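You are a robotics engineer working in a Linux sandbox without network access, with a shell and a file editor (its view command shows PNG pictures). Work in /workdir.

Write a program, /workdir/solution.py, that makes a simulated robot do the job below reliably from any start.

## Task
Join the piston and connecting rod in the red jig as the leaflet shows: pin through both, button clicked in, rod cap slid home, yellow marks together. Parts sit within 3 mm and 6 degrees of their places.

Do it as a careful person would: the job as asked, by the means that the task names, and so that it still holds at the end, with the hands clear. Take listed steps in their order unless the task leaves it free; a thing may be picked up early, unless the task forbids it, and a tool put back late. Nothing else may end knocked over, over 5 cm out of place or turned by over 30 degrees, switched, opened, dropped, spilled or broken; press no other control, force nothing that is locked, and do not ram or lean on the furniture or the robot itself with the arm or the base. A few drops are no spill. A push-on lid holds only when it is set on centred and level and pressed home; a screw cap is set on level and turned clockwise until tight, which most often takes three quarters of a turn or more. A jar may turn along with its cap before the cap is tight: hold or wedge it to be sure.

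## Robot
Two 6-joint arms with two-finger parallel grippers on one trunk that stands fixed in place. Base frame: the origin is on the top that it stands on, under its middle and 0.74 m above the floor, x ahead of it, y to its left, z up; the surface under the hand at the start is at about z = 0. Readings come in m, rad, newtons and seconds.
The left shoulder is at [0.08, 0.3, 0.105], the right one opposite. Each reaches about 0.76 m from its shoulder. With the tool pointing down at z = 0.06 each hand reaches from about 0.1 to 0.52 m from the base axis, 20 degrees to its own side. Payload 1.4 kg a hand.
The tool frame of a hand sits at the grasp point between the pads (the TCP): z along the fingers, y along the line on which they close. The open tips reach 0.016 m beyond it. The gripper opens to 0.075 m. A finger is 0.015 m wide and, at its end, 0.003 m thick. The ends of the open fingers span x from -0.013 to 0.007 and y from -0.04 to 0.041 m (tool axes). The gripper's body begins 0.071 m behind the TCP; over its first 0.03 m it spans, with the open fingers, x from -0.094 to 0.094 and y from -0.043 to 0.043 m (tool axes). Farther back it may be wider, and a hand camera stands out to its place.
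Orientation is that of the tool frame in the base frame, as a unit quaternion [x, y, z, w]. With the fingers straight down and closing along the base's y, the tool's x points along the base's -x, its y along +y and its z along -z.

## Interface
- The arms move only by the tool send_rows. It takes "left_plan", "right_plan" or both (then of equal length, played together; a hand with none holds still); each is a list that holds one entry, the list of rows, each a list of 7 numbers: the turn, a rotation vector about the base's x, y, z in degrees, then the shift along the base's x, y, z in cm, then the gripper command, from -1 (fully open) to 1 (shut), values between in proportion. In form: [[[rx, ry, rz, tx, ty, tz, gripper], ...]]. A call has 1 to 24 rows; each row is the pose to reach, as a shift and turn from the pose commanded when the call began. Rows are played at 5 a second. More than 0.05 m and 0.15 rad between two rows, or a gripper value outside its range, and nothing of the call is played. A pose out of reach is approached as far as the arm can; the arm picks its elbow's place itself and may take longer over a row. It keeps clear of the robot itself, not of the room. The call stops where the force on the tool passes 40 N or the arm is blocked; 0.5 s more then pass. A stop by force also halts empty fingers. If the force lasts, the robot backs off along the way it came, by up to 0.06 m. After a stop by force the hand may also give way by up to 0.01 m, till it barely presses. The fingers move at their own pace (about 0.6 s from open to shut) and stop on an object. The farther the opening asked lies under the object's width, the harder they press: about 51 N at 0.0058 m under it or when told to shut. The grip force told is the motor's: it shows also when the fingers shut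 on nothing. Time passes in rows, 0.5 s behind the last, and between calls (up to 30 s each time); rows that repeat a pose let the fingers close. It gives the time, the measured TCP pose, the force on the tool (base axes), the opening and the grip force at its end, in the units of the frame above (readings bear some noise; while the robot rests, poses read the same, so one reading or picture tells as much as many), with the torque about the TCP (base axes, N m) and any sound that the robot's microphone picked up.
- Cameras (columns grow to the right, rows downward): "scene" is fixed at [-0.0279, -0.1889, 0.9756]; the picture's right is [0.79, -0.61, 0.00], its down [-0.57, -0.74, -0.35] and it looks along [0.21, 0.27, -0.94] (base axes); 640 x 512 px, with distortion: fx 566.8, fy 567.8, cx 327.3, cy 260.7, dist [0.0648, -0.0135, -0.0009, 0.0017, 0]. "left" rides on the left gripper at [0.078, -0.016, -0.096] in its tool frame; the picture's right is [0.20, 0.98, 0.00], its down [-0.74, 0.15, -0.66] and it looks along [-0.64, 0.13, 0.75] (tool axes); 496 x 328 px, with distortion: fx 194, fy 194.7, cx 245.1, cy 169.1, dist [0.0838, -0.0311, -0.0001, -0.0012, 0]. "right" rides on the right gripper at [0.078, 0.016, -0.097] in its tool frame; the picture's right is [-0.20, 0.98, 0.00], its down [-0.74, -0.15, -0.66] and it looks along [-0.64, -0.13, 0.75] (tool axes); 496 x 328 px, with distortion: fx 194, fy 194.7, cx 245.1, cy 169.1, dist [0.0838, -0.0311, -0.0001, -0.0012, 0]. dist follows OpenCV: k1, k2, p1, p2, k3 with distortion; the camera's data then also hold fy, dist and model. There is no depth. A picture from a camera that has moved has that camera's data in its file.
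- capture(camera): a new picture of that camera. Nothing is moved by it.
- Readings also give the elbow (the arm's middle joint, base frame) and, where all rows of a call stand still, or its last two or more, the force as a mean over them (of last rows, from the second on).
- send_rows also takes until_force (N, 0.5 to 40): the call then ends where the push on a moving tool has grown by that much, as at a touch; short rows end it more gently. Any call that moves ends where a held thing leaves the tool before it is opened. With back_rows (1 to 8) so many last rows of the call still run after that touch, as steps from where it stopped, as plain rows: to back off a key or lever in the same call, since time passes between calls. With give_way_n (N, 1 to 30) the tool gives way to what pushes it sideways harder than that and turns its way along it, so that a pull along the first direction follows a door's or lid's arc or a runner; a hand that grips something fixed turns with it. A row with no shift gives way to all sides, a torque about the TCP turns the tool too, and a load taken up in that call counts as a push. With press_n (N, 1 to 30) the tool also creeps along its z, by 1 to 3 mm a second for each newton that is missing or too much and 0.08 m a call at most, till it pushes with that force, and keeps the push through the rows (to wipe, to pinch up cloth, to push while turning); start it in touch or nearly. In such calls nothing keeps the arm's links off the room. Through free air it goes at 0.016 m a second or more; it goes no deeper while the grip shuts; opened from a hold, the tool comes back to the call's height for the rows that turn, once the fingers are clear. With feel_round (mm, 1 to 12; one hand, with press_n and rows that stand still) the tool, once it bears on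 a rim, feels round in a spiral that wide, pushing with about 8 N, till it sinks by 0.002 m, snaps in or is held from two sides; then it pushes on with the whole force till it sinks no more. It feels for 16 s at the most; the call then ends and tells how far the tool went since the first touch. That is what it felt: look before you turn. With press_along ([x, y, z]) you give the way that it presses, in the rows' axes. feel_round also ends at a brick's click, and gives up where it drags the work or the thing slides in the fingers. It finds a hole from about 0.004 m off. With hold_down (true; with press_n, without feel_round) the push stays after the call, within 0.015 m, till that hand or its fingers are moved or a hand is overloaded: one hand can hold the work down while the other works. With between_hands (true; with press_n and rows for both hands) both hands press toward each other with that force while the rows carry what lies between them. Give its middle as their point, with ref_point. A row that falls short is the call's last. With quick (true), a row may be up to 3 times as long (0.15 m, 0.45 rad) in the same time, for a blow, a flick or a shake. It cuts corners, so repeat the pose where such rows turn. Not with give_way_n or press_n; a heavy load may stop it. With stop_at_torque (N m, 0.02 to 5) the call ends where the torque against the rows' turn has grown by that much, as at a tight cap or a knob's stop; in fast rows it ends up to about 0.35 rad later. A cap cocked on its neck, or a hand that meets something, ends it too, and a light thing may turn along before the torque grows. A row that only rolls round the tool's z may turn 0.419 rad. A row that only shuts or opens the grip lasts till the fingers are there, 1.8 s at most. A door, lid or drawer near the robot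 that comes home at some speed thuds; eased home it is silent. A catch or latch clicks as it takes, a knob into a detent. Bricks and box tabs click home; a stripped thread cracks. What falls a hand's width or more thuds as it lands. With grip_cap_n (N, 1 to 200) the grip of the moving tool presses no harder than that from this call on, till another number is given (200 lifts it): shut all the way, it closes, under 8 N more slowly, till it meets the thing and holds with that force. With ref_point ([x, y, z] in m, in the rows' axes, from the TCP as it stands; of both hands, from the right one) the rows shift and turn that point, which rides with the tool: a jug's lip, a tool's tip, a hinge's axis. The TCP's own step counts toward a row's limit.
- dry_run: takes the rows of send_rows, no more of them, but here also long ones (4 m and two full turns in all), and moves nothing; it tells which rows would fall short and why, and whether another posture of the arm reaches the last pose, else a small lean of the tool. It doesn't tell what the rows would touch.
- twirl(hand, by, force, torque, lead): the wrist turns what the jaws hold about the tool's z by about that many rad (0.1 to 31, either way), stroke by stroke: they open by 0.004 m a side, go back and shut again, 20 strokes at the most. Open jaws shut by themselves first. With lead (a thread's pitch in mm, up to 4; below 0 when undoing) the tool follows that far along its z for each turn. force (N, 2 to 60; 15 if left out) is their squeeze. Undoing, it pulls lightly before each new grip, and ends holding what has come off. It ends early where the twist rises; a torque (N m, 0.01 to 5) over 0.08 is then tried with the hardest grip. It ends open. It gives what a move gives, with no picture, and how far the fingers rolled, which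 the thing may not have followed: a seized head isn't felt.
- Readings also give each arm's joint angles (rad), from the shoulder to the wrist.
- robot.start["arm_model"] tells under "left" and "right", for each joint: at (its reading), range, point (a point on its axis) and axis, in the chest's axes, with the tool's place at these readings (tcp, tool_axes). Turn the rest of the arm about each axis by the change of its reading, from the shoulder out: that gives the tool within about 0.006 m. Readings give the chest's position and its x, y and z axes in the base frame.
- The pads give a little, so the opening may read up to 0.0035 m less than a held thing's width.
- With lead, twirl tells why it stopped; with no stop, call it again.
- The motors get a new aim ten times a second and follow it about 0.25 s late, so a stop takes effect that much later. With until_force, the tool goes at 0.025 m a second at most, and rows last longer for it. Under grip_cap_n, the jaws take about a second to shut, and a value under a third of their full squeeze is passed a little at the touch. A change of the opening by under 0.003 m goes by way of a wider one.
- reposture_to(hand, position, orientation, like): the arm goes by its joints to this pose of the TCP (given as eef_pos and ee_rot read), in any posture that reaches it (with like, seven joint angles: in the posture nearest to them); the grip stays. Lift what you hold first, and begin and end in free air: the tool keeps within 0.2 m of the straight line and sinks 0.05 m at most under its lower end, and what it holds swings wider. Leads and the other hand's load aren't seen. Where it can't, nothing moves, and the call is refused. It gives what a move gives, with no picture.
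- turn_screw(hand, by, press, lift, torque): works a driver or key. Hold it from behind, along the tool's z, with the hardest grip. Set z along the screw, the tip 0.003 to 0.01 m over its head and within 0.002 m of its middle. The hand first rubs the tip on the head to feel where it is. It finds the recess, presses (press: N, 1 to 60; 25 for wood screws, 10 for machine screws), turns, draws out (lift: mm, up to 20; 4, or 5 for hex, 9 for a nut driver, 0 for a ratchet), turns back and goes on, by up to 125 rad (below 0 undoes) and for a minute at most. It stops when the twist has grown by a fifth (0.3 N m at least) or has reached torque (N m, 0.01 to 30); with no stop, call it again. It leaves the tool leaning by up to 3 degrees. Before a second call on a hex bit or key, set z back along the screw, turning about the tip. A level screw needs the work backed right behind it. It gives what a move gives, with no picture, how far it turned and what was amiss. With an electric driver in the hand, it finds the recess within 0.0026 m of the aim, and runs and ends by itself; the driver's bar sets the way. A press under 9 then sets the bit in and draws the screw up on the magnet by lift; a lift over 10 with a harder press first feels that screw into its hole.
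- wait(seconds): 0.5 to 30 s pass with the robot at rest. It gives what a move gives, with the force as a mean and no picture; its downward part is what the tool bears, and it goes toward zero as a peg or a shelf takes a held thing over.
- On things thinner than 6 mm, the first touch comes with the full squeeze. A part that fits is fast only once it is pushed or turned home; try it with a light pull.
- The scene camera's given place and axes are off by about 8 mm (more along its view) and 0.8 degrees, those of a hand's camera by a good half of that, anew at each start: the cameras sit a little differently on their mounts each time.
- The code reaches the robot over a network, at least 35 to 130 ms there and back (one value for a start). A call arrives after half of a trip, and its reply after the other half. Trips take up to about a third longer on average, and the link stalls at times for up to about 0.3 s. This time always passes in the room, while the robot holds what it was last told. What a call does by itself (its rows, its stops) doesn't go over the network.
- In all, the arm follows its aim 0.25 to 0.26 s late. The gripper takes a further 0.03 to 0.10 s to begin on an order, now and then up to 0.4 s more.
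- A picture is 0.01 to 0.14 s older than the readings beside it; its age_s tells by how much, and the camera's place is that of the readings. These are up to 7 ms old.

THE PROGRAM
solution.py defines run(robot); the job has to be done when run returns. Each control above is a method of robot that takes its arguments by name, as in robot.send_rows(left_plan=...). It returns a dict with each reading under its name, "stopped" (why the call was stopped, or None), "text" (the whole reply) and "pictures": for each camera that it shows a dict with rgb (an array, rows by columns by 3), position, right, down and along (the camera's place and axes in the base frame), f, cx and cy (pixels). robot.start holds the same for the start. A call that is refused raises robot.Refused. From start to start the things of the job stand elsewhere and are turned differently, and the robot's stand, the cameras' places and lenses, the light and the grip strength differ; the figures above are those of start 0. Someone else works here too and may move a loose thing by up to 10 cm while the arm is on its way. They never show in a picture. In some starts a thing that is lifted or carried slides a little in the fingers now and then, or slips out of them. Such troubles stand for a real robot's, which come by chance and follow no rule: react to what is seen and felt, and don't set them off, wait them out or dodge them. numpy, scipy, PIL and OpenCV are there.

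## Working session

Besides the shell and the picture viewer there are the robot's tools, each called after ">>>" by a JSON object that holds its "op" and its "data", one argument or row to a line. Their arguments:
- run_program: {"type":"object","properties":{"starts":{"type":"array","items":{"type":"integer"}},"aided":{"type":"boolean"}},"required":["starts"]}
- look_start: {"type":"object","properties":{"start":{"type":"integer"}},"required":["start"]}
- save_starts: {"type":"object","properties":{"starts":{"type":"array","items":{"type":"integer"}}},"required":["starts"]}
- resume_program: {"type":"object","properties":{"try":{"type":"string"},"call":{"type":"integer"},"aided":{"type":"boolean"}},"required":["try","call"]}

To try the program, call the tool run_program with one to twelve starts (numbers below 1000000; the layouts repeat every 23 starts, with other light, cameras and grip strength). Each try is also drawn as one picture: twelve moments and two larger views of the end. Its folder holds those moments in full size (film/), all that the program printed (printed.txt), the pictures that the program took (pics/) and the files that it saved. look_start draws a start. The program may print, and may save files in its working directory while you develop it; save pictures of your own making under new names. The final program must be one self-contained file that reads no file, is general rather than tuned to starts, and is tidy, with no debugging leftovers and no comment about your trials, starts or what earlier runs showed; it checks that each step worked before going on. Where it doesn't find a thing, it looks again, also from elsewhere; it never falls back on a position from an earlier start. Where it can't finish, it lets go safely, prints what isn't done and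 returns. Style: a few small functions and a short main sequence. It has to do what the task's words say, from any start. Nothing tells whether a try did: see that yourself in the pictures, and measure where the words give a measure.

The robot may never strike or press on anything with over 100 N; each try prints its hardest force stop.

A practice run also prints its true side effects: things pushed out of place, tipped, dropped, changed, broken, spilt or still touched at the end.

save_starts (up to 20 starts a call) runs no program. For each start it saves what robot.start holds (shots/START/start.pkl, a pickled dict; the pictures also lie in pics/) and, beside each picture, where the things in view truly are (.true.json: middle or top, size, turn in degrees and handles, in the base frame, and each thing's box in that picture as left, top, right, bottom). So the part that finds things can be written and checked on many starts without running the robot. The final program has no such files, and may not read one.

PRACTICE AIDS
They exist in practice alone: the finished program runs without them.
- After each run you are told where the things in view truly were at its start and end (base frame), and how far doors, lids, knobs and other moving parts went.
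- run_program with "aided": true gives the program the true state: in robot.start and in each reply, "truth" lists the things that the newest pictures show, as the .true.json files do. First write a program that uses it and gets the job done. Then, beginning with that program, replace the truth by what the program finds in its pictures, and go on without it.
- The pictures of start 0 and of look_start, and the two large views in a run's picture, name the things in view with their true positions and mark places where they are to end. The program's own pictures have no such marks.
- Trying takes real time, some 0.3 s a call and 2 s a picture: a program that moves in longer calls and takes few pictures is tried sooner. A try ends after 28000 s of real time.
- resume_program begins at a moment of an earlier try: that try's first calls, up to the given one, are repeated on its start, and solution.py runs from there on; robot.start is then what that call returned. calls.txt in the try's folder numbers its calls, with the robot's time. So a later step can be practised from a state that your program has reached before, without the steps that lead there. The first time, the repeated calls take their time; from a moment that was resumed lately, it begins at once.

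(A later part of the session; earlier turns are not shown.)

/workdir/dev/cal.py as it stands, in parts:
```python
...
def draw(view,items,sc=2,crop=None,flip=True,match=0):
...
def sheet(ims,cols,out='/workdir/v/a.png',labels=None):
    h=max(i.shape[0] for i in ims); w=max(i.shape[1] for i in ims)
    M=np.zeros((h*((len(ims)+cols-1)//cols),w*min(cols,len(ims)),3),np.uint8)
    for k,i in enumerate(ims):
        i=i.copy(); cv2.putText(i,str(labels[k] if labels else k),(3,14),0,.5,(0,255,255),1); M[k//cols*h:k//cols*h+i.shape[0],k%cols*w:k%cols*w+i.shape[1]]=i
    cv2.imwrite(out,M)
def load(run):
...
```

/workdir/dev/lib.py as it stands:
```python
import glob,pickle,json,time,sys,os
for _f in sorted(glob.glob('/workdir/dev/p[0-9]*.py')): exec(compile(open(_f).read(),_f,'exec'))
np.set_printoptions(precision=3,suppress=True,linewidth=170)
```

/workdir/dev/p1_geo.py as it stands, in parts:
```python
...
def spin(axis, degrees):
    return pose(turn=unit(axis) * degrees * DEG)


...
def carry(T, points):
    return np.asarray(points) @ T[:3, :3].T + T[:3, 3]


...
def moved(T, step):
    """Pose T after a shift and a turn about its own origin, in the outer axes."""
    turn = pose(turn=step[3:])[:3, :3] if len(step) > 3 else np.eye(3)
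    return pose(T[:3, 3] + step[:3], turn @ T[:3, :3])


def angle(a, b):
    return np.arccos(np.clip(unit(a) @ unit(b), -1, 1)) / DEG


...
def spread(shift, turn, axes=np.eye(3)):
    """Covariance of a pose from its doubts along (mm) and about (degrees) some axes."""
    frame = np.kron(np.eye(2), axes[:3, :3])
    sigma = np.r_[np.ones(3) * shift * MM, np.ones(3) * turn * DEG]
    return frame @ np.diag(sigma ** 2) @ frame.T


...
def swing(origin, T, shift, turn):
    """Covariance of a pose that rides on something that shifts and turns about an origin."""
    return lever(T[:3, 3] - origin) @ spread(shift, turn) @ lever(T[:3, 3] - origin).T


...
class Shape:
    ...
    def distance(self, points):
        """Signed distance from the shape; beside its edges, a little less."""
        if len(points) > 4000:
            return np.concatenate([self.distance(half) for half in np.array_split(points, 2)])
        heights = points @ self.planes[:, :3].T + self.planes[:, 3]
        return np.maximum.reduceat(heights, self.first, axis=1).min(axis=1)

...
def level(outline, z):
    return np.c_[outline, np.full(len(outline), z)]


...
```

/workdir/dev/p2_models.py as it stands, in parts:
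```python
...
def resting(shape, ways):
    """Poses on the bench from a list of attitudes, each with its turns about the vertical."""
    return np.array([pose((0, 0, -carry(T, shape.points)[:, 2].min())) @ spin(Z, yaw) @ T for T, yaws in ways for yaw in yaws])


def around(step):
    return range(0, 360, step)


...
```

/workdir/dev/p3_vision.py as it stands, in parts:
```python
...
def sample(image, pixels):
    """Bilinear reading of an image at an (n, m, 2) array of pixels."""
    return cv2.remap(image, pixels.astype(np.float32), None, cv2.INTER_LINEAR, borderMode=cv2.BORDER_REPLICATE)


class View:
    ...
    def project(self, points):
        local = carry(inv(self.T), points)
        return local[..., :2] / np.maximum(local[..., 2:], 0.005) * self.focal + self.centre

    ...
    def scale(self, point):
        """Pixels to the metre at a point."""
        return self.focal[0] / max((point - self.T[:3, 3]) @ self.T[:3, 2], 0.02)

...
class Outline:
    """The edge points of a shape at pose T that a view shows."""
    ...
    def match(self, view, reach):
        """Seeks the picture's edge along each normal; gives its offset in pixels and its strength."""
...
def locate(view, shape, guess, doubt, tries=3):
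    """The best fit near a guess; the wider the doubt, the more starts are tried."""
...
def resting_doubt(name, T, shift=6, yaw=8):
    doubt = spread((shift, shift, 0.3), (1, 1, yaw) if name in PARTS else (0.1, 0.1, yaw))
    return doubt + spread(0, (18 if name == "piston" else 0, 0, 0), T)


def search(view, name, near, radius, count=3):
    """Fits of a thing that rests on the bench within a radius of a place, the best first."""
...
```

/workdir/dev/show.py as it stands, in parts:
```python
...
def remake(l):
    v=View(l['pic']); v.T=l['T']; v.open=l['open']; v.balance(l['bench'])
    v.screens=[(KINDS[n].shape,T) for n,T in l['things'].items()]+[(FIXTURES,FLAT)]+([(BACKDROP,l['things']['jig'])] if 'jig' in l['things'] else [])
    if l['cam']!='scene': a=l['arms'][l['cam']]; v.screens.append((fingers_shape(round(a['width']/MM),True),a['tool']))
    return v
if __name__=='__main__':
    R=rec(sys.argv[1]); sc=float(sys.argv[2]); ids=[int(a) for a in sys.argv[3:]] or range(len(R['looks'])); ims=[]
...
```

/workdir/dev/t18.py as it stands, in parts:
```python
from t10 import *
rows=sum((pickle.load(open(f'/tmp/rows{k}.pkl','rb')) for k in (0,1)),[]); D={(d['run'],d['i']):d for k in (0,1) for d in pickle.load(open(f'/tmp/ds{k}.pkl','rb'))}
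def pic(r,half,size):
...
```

```bash
cd /workdir/dev; cat show.py cal.py | head -70; cat > t24.py <<'EOF'
"benchmark: close-up search and tracking against the oracle poses"
from t10 import *
import lib
def wrong(n,A,B):
    m=KINDS[n].shape.middle; d=np.linalg.norm(carry(A,m)-carry(B,m))*1000
    if n=='pin': a=min(angle(A[:3,2],B[:3,2]),angle(A[:3,2],-B[:3,2]))
    elif n=='button': a=angle(A[:3,2],B[:3,2])
    else: a=np.linalg.norm(gap(A,B)[3:])/DEG
    return d,a
def cases(k,step=1):
    D=pickle.load(open(f'/tmp/ds{k}.pkl','rb'))
    for d in D[::step]:
        if d['l']['cam']=='scene': continue
        v=None
        for n,(T,s,sh) in d['O'].items():
            v=v or remake(d['l']); base=getattr(v,'base',None) or list(v.screens); v.base=base
            if sh>.7 and s>KINDS[n].sure+.05 and v.scale(T[:3,3])>750:
                v.screens=base+[(KINDS[m].shape,d['O'][m][0]) for m in ("rod","piston","cap","button","pin")[:("rod","piston","cap","button","pin").index(n)] if m in d['O']]
                yield d,v,n,T,s
if __name__=='__main__':
    mode=sys.argv[2]; rng=np.random.default_rng(1); S=collections.defaultdict(list); bad=[]; only=sys.argv[4:] 
    for d,v,n,T,s in cases(sys.argv[1],int(sys.argv[3])):
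        if only and n not in only: continue
        k=KINDS[n]; t0=time.time()
        if mode=='search':
            F=search(v,n,carry(T,k.shape.middle)+rng.normal(size=3)*(.008,.008,0),.05+k.shape.radius)
            F=[f for f in F if np.mean(np.min([s_.distance(carry(inv(B),carry(f.T,k.shape.at[::5]))) for s_,B in v.screens],axis=0)<-2*MM)<.12]
            f=F[0] if F else None
        else:
            doubt=resting_doubt(n,T,5,6); G=moved(T,rng.multivariate_normal(np.zeros(6),1.5*doubt)); f=locate(v,k.shape,G,doubt+spread(1.5,.5))
        e=wrong(n,f.T,T) if f else (99,99); ok=e[0]<5 and e[1]<15
        S[n].append((ok,not ok and bool(f) and f.score>k.sure,time.time()-t0))
        if not ok: bad.append((d['run'],d['i'],n,round(s,2),f and round(f.score,2),np.round(e),f and f.T))
    for n,r in S.items(): r=np.array(r); print(n,len(r),'ok %.2f falsely sure %.2f time %.2f'%tuple(r.mean(0)))
    pickle.dump(bad,open(f'/tmp/bad{sys.argv[1]}.pkl','wb'))
EOF
export OMP_NUM_THREADS=1; (python t24.py 0 search 1 > /tmp/o0 &  python t24.py 1 locate 1 > /tmp/o1; wait); cat /tmp/o0 /tmp/o1
```

```text
"show.py run [look indices] : pictures with the believed things drawn in"
from cal import *
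def rec(run): return pickle.load(open(f'/workdir/runs/{run}/rec.pkl','rb'))
def remake(l):
    v=View(l['pic']); v.T=l['T']; v.open=l['open']; v.balance(l['bench'])
    v.screens=[(KINDS[n].shape,T) for n,T in l['things'].items()]+[(FIXTURES,FLAT)]+([(BACKDROP,l['things']['jig'])] if 'jig' in l['things'] else [])
    if l['cam']!='scene': a=l['arms'][l['cam']]; v.screens.append((fingers_shape(round(a['width']/MM),True),a['tool']))
    return v
if __name__=='__main__':
    R=rec(sys.argv[1]); sc=float(sys.argv[2]); ids=[int(a) for a in sys.argv[3:]] or range(len(R['looks'])); ims=[]
    for i in ids:
        l=R['looks'][i]; v=remake(l); it=[s for s in v.screens if s[0] not in (FIXTURES,BACKDROP)]
        if l['cam']=='scene': ims.append(cv2.resize(draw(v,it,sc,None,False),None,fx=.62,fy=.62,interpolation=cv2.INTER_AREA) if len(ids)>2 else draw(v,it,sc,None,False))
        else:
            im=draw(v,it,sc); ims.append(im[int(90*sc):] if sc<3 else im[int(100*sc):,int(130*sc):int(370*sc)])
    sheet(ims,int(1990//ims[-1].shape[1]),labels=list(ids))
from lib import *
from scipy.spatial import cKDTree
from scipy.optimize import least_squares
def draw(view,items,sc=2,crop=None,flip=True,match=0):
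    im=np.clip(view.colour*np.array([190,170,135]),0,255).astype(np.uint8)[...,::-1]
    if crop is None: x0,y0,x1,y1=0,0,*view.size
    else:
        c=view.project(np.array(crop[0])[None])[0].round().astype(int); h=crop[1]; x0,y0,x1,y1=c[0]-h,c[1]-h,c[0]+h,c[1]+h
    M=np.array([[sc,0,-(x0-.5)*sc-.5],[0,sc,-(y0-.5)*sc-.5]],float)
    im=cv2.warpAffine(np.ascontiguousarray(im),M,(int((x1-x0)*sc),int((y1-y0)*sc)),flags=cv2.INTER_CUBIC)
    for k,(s,T) in enumerate(items):
        o=Outline(view,s,T,2000)
        for p in o.pixels@M[:,:2].T+M[:,2]:
            cv2.circle(im,tuple((p*16).round().astype(int)),12 if sc>=3 else 4,[(0,255,0),(255,255,0),(255,0,255),(0,255,255),(255,128,0)][k%5],-1,cv2.LINE_8,4)
    return im[::-1,::-1].copy() if flip else im
def sheet(ims,cols,out='/workdir/v/a.png',labels=None):
    h=max(i.shape[0] for i in ims); w=max(i.shape[1] for i in ims)
    M=np.zeros((h*((len(ims)+cols-1)//cols),w*min(cols,len(ims)),3),np.uint8)
    for k,i in enumerate(ims):
        i=i.copy(); cv2.putText(i,str(labels[k] if labels else k),(3,14),0,.5,(0,255,255),1); M[k//cols*h:k//cols*h+i.shape[0],k%cols*w:k%cols*w+i.shape[1]]=i
    cv2.imwrite(out,M)
def load(run):
    L,R=pickle.load(open(f'/workdir/runs/{run}/shots.pkl','rb')); out=[]
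    for n,S in (('left',L),('right',R)):
        vs=[View(p) for p in S]
        if not vs: continue
        cs=[]
        for v in vs:
            try: cs.append(v.bench_colour())
            except Exception: pass
        b=np.nanmedian(cs,axis=0)
        for v,p in zip(vs,S): v.balance(b); v.p=p; v.arm=n; v.T0=v.T.copy(); out.append(v)
    return out
def truths(s):
    t=json.load(open(f'/workdir/shots/{s%23}/pics/000_scene.true.json'))['things']; return {x['name']:x for x in t}
def dpoints(build,P,keys,d=0.05):
    base=build(P); out=[]
    f=lambda s:np.c_[s.at*1000,s.out*5]
    for k in keys:
        s=build({**P,k:P[k]+d}); j=cKDTree(f(s)).query(f(base))[1]
        v=(s.at[j]-base.at); v-=s.along[j]*(v*s.along[j]).sum(1)[:,None]; v/=d
        v[np.linalg.norm(v,axis=1)>3e-3]=0; out.append(v)
    return base,np.stack(out,-1)
def bundle(build,P,keys,obs,reaches=(4,3,2,1.5,1.5),prior=3.0):
    "obs: list of dict(view,T,guess,doubt); refines model numbers P[keys] and each T"
    P=dict(P); P0=dict(P); n=len(keys)
    for reach in reaches:
        shape,D=dpoints(build,P,keys); data=[]
        for o in obs:
            v=o['view']; l=Outline(v,shape,o['T'],1500); off,st=l.match(v,reach); J=l.slopes(v,o['T'])
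            G=np.einsum('ij,ijk->ik',J[:,:3]@o['T'][:3,:3],D[l.index]); data.append([off,st,J,G,off])
        for sc in np.array([.6,.4,.25,.25])*reach:
            H=np.eye(n)/prior**2; g=np.array([P0[k]-P[k] for k in keys])/prior**2; keep=[]
            for o,(off,st,J,G,miss) in zip(obs,data):
piston 27 ok 0.37 falsely sure 0.15 time 0.55
rod 17 ok 1.00 falsely sure 0.00 time 0.92
pin 23 ok 1.00 falsely sure 0.00 time 0.41
button 38 ok 0.45 falsely sure 0.50 time 0.20
cap 29 ok 0.97 falsely sure 0.00 time 0.31
button 38 ok 1.00 falsely sure 0.00 time 0.12
piston 35 ok 0.83 falsely sure 0.11 time 0.22
pin 24 ok 1.00 falsely sure 0.00 time 0.12
cap 29 ok 1.00 falsely sure 0.00 time 0.16
rod 20 ok 1.00 falsely sure 0.00 time 0.34
```

```bash
cd /workdir/dev; export OMP_NUM_THREADS=1; cat > t25.py <<'EOF'
"crops of the benchmark's views: t25 set part step"
from t24 import *
ims=[];lab=[]
for d,v,n,T,s in cases(sys.argv[1],1):
    if n!=sys.argv[2]: continue
    h=int(KINDS[n].shape.radius*v.scale(T[:3,3])*1.5); sc=110/h
    ims.append(draw(v,[],sc,(carry(T,KINDS[n].shape.middle),h))); t=tru(d['l'],n)
    lab.append(f"{d['run'][9:]}.{d['i']} t{t['tilt']:.0f} v{angle(T[:3,3]-v.T[:3,3],-Z):.0f} s{s:.2f}")
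sheet(ims[::int(sys.argv[3])],8,labels=lab[::int(sys.argv[3])])
EOF
python t25.py 0 button 1
```

```text
(no output)
```

View /workdir/v/a.png

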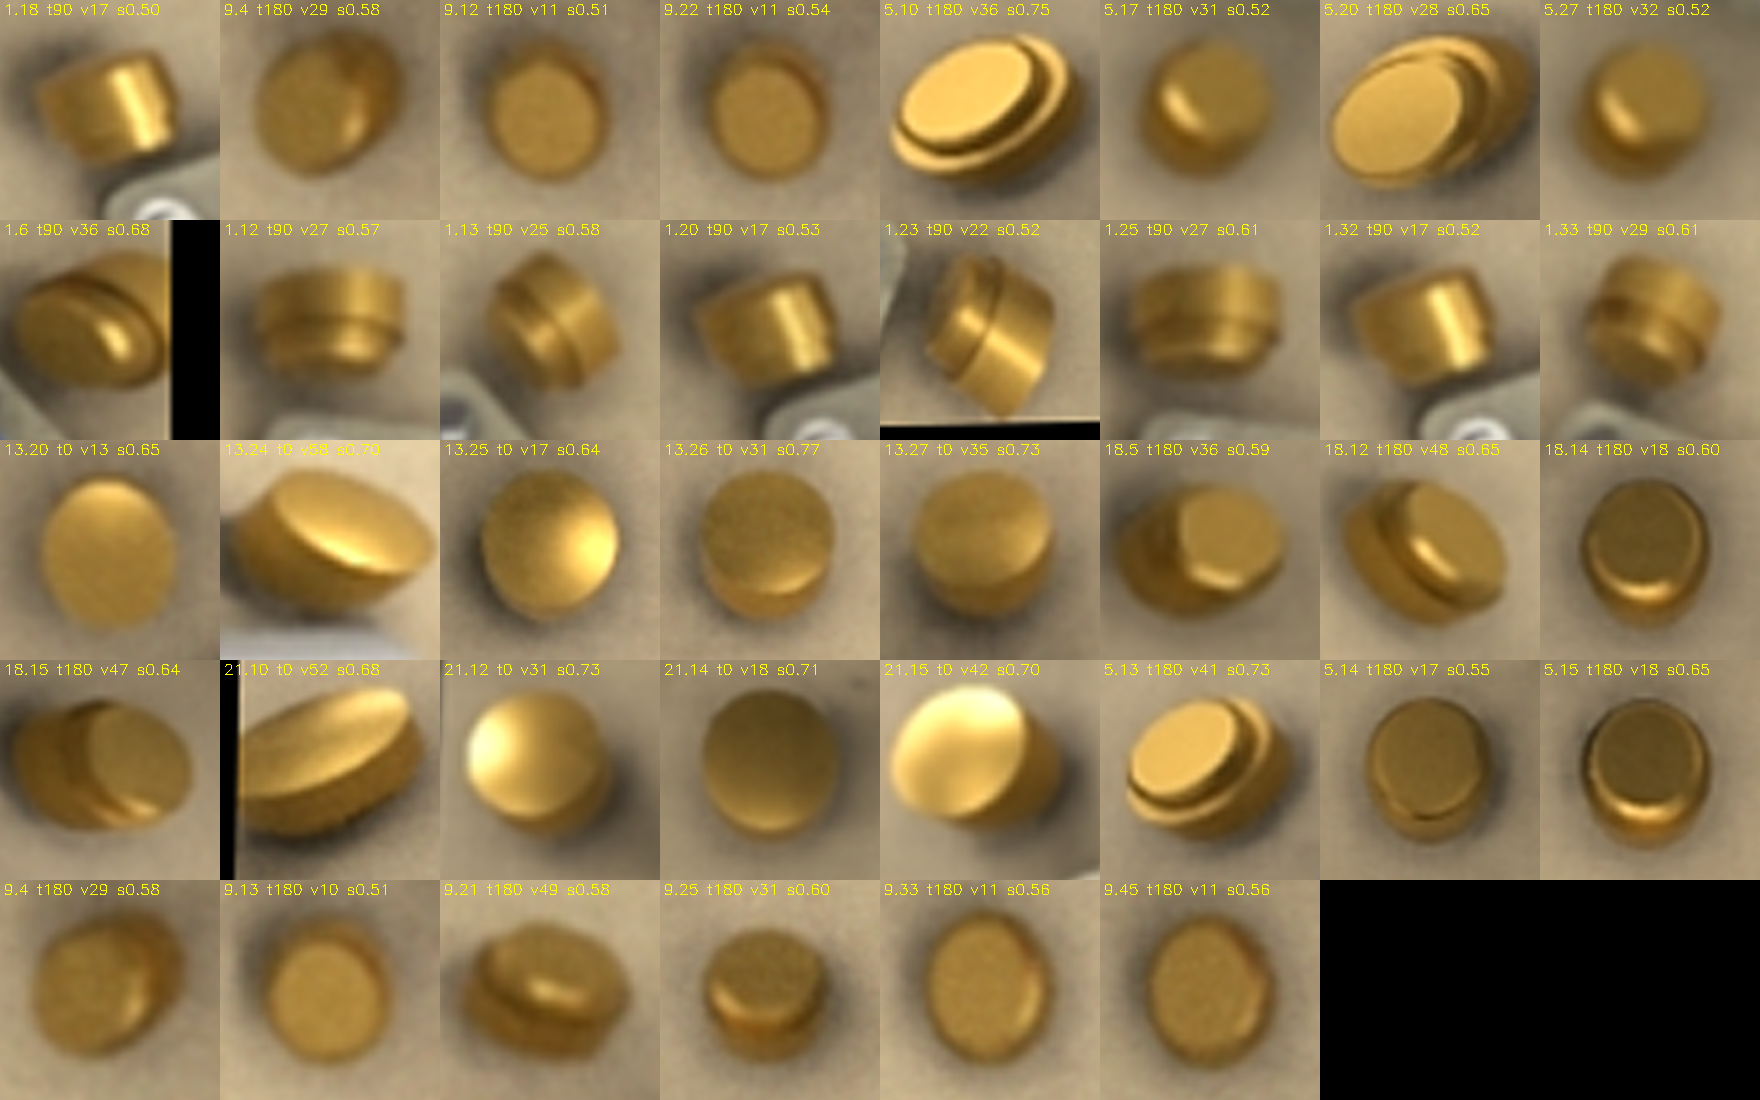

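```bash
cd /workdir/dev; export OMP_NUM_THREADS=1; cat > t26.py <<'EOF'
"button: which features tell its attitudes apart"
from t24 import *
k=KINDS['button']; ways=[[FLAT],[spin(Y,180)],[spin(Z,a)@spin(Y,90) for a in around(30)],[spin(Z,a)@spin(Y,62) for a in around(30)]]
def feats(v,f):
    l=Outline(v,k.shape,f.T,400); off,st=l.match(v,1.5); b=l.bounds
    eye=carry(inv(f.T),v.T[:3,3]); sg=1 if eye[2]>0 else -1
    P=carry(f.T,np.vstack([level(arc(r,count=12),7.4*sg) for r in (2,4,6)])*MM); c=sample(v.colour,v.project(P)[None])[0].mean(1)
    return f.score,np.mean((st*np.exp(-(off/.6)**2))[b]),np.sqrt(np.mean(off[b]**2)),c.std()/c.mean()
rows=[]
for kk in (0,1):
  for d,v,n,T,s in cases(kk,1):
    if n!='button': continue
    t=tru(d['l'],n)['tilt']; true=0 if t<10 else 1 if t>170 else 2 if t>80 else 3; F=[]
    for w in ways:
        fs=[]
        for A in resting(k.shape,[(A,[0]) for A in w]):
            G=moved(A,(T[:3,3]-A[:3,3])*(1,1,0)); fs.append(Fit(v,k.shape,G,resting_doubt(n,G)+swing(v.T[:3,3],G,1.5,.4),G,(5,4,3,2,1.5,1.5)))
        F.append(feats(v,max(fs,key=lambda f:f.merit)))
    F=np.array(F); rows.append((true,angle(T[:3,3]-v.T[:3,3],-Z),v.scale(T[:3,3]),F,d['run'],d['i']))
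rows.sort(key=lambda r:r[:2])
for r in rows: print(r[0],f'{r[1]:3.0f} {r[2]:5.0f}',*(' '.join(f'{x:.2f}' for x in r[3][:,j])+' |' for j in range(4)),r[4][9:],r[5])
pickle.dump(rows,open('/tmp/but.pkl','wb'))
EOF
python t26.py
```

```text
0   9   849 0.64 0.33 0.31 0.46 | 0.60 0.41 0.27 0.43 | 0.38 0.89 0.95 0.74 | 0.22 0.22 0.12 0.20 | 4 15
0   9   851 0.66 0.34 0.31 0.47 | 0.60 0.42 0.25 0.45 | 0.41 0.88 1.09 0.72 | 0.22 0.22 0.12 0.04 | 4 31
0  12  1116 0.61 0.33 0.31 0.43 | 0.49 0.41 0.26 0.43 | 0.80 0.75 0.92 0.77 | 0.19 0.15 0.20 0.24 | 7 6
0  13   867 0.64 0.35 0.35 0.44 | 0.50 0.33 0.35 0.44 | 0.55 0.90 0.64 0.67 | 0.07 0.07 0.05 0.13 | 13 20
0  14  1281 0.66 0.33 0.32 0.41 | 0.57 0.37 0.29 0.43 | 0.66 0.89 0.90 0.78 | 0.12 0.11 0.11 0.09 | 4 48
0  16  1050 0.77 0.40 0.36 0.51 | 0.69 0.46 0.32 0.54 | 0.42 0.82 0.86 0.59 | 0.19 0.19 0.23 0.20 | 20 19
0  17  1211 0.63 0.27 0.37 0.55 | 0.65 0.35 0.38 0.55 | 0.46 0.84 0.80 0.53 | 0.27 0.27 0.14 0.24 | 13 25
0  18  1203 0.72 0.36 0.34 0.44 | 0.69 0.41 0.33 0.47 | 0.39 0.80 0.86 0.77 | 0.10 0.09 0.11 0.17 | 21 14
0  18  1225 0.69 0.35 0.39 0.48 | 0.60 0.44 0.38 0.48 | 0.62 0.81 0.76 0.77 | 0.20 0.17 0.19 0.26 | 7 15
0  19   806 0.60 0.34 0.47 0.49 | 0.47 0.36 0.48 0.43 | 0.91 0.91 0.71 0.71 | 0.18 0.21 0.11 0.07 | 21 24
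0  19  1217 0.74 0.42 0.40 0.55 | 0.70 0.48 0.37 0.53 | 0.35 0.72 0.77 0.58 | 0.19 0.17 0.20 0.23 | 10 26
0  24   937 0.75 0.51 0.42 0.53 | 0.63 0.59 0.41 0.55 | 0.49 0.57 0.77 0.58 | 0.07 0.06 0.12 0.12 | 20 13
0  25   872 0.73 0.43 0.38 0.55 | 0.63 0.45 0.37 0.56 | 0.36 0.91 0.88 0.47 | 0.09 0.12 0.10 0.17 | 21 22
0  26  1359 0.63 0.38 0.29 0.43 | 0.54 0.41 0.26 0.49 | 0.52 0.69 0.88 0.55 | 0.04 0.03 0.10 0.10 | 4 47
0  27   857 0.76 0.48 0.39 0.57 | 0.71 0.52 0.40 0.64 | 0.34 0.72 0.84 0.43 | 0.09 0.07 0.17 0.14 | 21 4
0  31  1181 0.77 0.45 0.43 0.58 | 0.76 0.47 0.44 0.67 | 0.25 0.63 0.76 0.41 | 0.04 0.04 0.12 0.14 | 13 26
0  31   943 0.73 0.43 0.38 0.55 | 0.68 0.45 0.38 0.55 | 0.28 0.79 0.79 0.47 | 0.25 0.25 0.17 0.10 | 21 12
0  31   949 0.76 0.49 0.41 0.53 | 0.70 0.54 0.38 0.56 | 0.27 0.63 0.86 0.46 | 0.04 0.03 0.11 0.04 | 10 11
0  35   955 0.73 0.46 0.48 0.54 | 0.64 0.45 0.47 0.55 | 0.40 0.79 0.80 0.54 | 0.07 0.05 0.09 0.08 | 13 27
0  39   761 0.73 0.47 0.47 0.55 | 0.67 0.50 0.47 0.59 | 0.33 0.72 0.55 0.41 | 0.01 0.01 0.13 0.07 | 4 23
0  39   791 0.74 0.46 0.54 0.59 | 0.72 0.50 0.55 0.62 | 0.26 0.69 0.53 0.38 | 0.03 0.04 0.10 0.07 | 4 24
0  41  1008 0.69 0.41 0.41 0.43 | 0.55 0.37 0.43 0.45 | 0.44 0.88 0.81 0.62 | 0.09 0.05 0.25 0.13 | 21 27
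0  41  1014 0.67 0.38 0.37 0.45 | 0.56 0.33 0.36 0.49 | 0.54 0.94 0.91 0.58 | 0.09 0.05 0.24 0.14 | 21 16
0  42  1056 0.73 0.42 0.43 0.50 | 0.62 0.38 0.44 0.55 | 0.45 0.87 0.78 0.59 | 0.17 0.12 0.33 0.22 | 21 23
0  42   890 0.71 0.28 0.43 0.50 | 0.60 0.21 0.45 0.49 | 0.38 1.09 0.58 0.46 | 0.15 0.11 0.34 0.20 | 21 15
0  52   984 0.71 0.39 0.48 0.63 | 0.63 0.44 0.47 0.59 | 0.56 0.67 0.69 0.68 | 0.05 0.06 0.13 0.12 | 20 20
0  52  1201 0.68 0.40 0.36 0.41 | 0.55 0.32 0.32 0.33 | 0.60 0.98 0.97 0.99 | 0.18 0.21 0.28 0.28 | 21 10
0  57   760 0.70 0.36 0.45 0.61 | 0.64 0.46 0.42 0.51 | 0.66 0.71 0.81 0.75 | 0.08 0.08 0.06 0.10 | 4 46
0  58   804 0.70 0.36 0.44 0.61 | 0.63 0.38 0.43 0.54 | 0.60 0.75 0.85 0.75 | 0.07 0.04 0.48 0.32 | 13 24
1   4   810 0.69 0.56 0.37 0.50 | 0.61 0.44 0.29 0.50 | 0.55 0.85 0.80 0.69 | 0.02 0.02 0.07 0.11 | 9 10
1  10   853 0.56 0.51 0.34 0.46 | 0.55 0.40 0.30 0.44 | 0.67 0.86 0.80 0.71 | 0.02 0.02 0.10 0.10 | 9 13
1  11   982 0.57 0.56 0.37 0.50 | 0.46 0.46 0.29 0.53 | 0.60 0.75 0.87 0.72 | 0.02 0.02 0.10 0.12 | 9 45
1  11   861 0.60 0.53 0.38 0.48 | 0.62 0.44 0.36 0.50 | 0.46 0.70 0.74 0.64 | 0.01 0.01 0.11 0.14 | 9 22
1  11   985 0.56 0.56 0.34 0.52 | 0.54 0.52 0.30 0.53 | 0.59 0.63 0.93 0.71 | 0.02 0.02 0.12 0.12 | 9 33
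1  11   857 0.54 0.52 0.35 0.45 | 0.56 0.43 0.30 0.47 | 0.67 0.80 0.93 0.65 | 0.01 0.01 0.11 0.10 | 9 24
1  11   861 0.61 0.53 0.38 0.51 | 0.65 0.46 0.35 0.49 | 0.55 0.80 0.79 0.61 | 0.02 0.02 0.09 0.13 | 9 14
1  11   860 0.59 0.51 0.38 0.48 | 0.57 0.40 0.35 0.47 | 0.68 0.86 0.84 0.74 | 0.02 0.02 0.10 0.12 | 9 12
1  17  1208 0.53 0.55 0.36 0.47 | 0.51 0.56 0.32 0.48 | 0.68 0.52 0.88 0.70 | 0.04 0.04 0.10 0.09 | 5 14
1  18  1190 0.71 0.65 0.40 0.56 | 0.66 0.61 0.38 0.58 | 0.43 0.50 0.83 0.66 | 0.04 0.03 0.24 0.23 | 5 15
1  18  1185 0.72 0.60 0.38 0.55 | 0.65 0.55 0.34 0.56 | 0.54 0.57 0.82 0.72 | 0.02 0.02 0.31 0.25 | 18 14
1  28  1103 0.62 0.65 0.42 0.49 | 0.50 0.50 0.36 0.52 | 0.67 0.59 0.96 0.68 | 0.05 0.05 0.25 0.39 | 5 20
1  29   769 0.68 0.58 0.49 0.62 | 0.76 0.65 0.47 0.67 | 0.28 0.45 0.86 0.37 | 0.04 0.02 0.13 0.16 | 9 4
1  29   778 0.66 0.58 0.49 0.61 | 0.72 0.66 0.44 0.62 | 0.34 0.39 0.87 0.43 | 0.04 0.03 0.12 0.14 | 9 4
1  29   775 0.68 0.56 0.47 0.60 | 0.74 0.60 0.43 0.65 | 0.33 0.59 0.85 0.51 | 0.03 0.01 0.09 0.13 | 9 4
1  29   778 0.66 0.56 0.47 0.63 | 0.73 0.62 0.45 0.69 | 0.33 0.50 0.75 0.52 | 0.04 0.03 0.19 0.16 | 9 4
1  31  1008 0.68 0.60 0.46 0.51 | 0.57 0.55 0.42 0.53 | 0.58 0.67 0.81 0.71 | 0.05 0.03 0.17 0.18 | 9 25
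1  31   773 0.65 0.52 0.46 0.56 | 0.70 0.52 0.47 0.61 | 0.31 0.64 0.60 0.40 | 0.11 0.01 0.07 0.26 | 5 17
1  32   769 0.67 0.52 0.43 0.56 | 0.69 0.53 0.44 0.61 | 0.34 0.59 0.67 0.40 | 0.10 0.01 0.32 0.24 | 5 27
1  36   760 0.70 0.59 0.52 0.61 | 0.73 0.55 0.54 0.70 | 0.38 0.64 0.63 0.37 | 0.07 0.01 0.20 0.34 | 18 5
1  36   985 0.74 0.75 0.44 0.51 | 0.60 0.67 0.42 0.52 | 0.53 0.47 0.93 0.69 | 0.13 0.01 0.37 0.44 | 5 10
1  41  1024 0.68 0.73 0.45 0.49 | 0.54 0.67 0.45 0.52 | 0.57 0.38 0.83 0.67 | 0.17 0.01 0.24 0.46 | 5 13
1  45   922 0.61 0.62 0.55 0.55 | 0.55 0.61 0.55 0.56 | 0.56 0.63 0.68 0.62 | 0.07 0.02 0.18 0.31 | 9 9
1  47   912 0.58 0.64 0.59 0.54 | 0.49 0.64 0.58 0.58 | 0.66 0.45 0.57 0.56 | 0.05 0.04 0.14 0.21 | 18 15
1  48   970 0.59 0.65 0.51 0.53 | 0.47 0.59 0.53 0.52 | 0.75 0.63 0.75 0.67 | 0.14 0.01 0.30 0.33 | 18 12
1  49   798 0.57 0.56 0.53 0.56 | 0.52 0.47 0.54 0.40 | 0.65 0.71 0.73 1.07 | 0.10 0.04 0.24 0.25 | 9 21
2  17   877 0.38 0.32 0.50 0.43 | 0.30 0.27 0.44 0.39 | 1.06 1.00 0.64 0.81 | 0.33 0.29 0.07 0.09 | 1 18
2  17   869 0.39 0.32 0.52 0.40 | 0.32 0.34 0.47 0.36 | 0.91 0.92 0.58 0.92 | 0.32 0.28 0.06 0.14 | 1 32
2  17   860 0.40 0.34 0.53 0.42 | 0.30 0.30 0.52 0.39 | 0.92 1.00 0.51 0.72 | 0.31 0.27 0.07 0.15 | 1 20
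2  18   887 0.37 0.31 0.49 0.39 | 0.28 0.20 0.43 0.40 | 1.02 0.98 0.70 0.82 | 0.30 0.30 0.05 0.29 | 1 25
2  22  1210 0.27 0.20 0.50 0.37 | 0.18 0.17 0.35 0.40 | 0.97 1.09 0.70 0.63 | 0.25 0.28 0.10 0.19 | 1 23
2  25   879 0.42 0.30 0.58 0.40 | 0.30 0.24 0.50 0.33 | 1.03 1.09 0.61 0.88 | 0.21 0.23 0.10 0.20 | 1 13
2  26   803 0.39 0.31 0.54 0.41 | 0.34 0.20 0.46 0.34 | 1.07 1.18 0.66 0.82 | 0.30 0.28 0.10 0.27 | 1 11
2  27   795 0.39 0.31 0.57 0.40 | 0.32 0.23 0.54 0.34 | 1.11 1.09 0.59 0.94 | 0.28 0.24 0.11 0.20 | 1 12
2  27   800 0.44 0.33 0.61 0.49 | 0.40 0.21 0.55 0.44 | 0.96 1.00 0.61 0.78 | 0.24 0.24 0.12 0.16 | 1 25
2  27   818 0.42 0.32 0.53 0.44 | 0.37 0.20 0.48 0.37 | 0.91 1.04 0.69 0.85 | 0.19 0.19 0.09 0.20 | 1 20
2  29   868 0.42 0.37 0.60 0.45 | 0.40 0.36 0.54 0.41 | 0.79 0.82 0.65 0.73 | 0.18 0.19 0.07 0.18 | 1 33
2  36   934 0.56 0.32 0.68 0.65 | 0.64 0.29 0.63 0.67 | 0.38 0.96 0.36 0.34 | 0.39 0.31 0.06 0.36 | 1 6
2  58  1056 0.40 0.35 0.79 0.62 | 0.40 0.41 0.69 0.54 | 0.79 0.82 0.53 0.66 | 0.30 0.31 0.17 0.29 | 1 17
2  59  1059 0.45 0.35 0.80 0.66 | 0.45 0.42 0.69 0.60 | 0.74 0.93 0.49 0.65 | 0.28 0.30 0.14 0.25 | 1 26
3   6   873 0.67 0.38 0.37 0.69 | 0.62 0.43 0.36 0.59 | 0.64 0.82 0.76 0.61 | 0.10 0.11 0.03 0.03 | 15 5
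3  24   971 0.40 0.29 0.39 0.54 | 0.27 0.20 0.31 0.44 | 0.96 1.08 0.83 0.57 | 0.18 0.15 0.11 0.08 | 15 11
3  25  1030 0.44 0.33 0.38 0.56 | 0.45 0.40 0.33 0.51 | 0.80 0.82 0.91 0.57 | 0.08 0.09 0.06 0.03 | 15 16
3  26  1027 0.57 0.39 0.38 0.68 | 0.64 0.52 0.35 0.61 | 0.51 0.62 0.83 0.48 | 0.08 0.08 0.04 0.05 | 15 4
3  29  1207 0.28 0.24 0.34 0.51 | 0.23 0.14 0.25 0.40 | 0.87 1.11 0.89 0.73 | 0.14 0.14 0.11 0.08 | 15 17
3  34  1160 0.42 0.36 0.34 0.67 | 0.32 0.22 0.24 0.62 | 0.70 0.93 0.85 0.44 | 0.31 0.29 0.20 0.10 | 15 18
3  51   864 0.55 0.38 0.63 0.74 | 0.56 0.39 0.66 0.75 | 0.60 0.87 0.42 0.34 | 0.16 0.13 0.09 0.20 | 15 9
```

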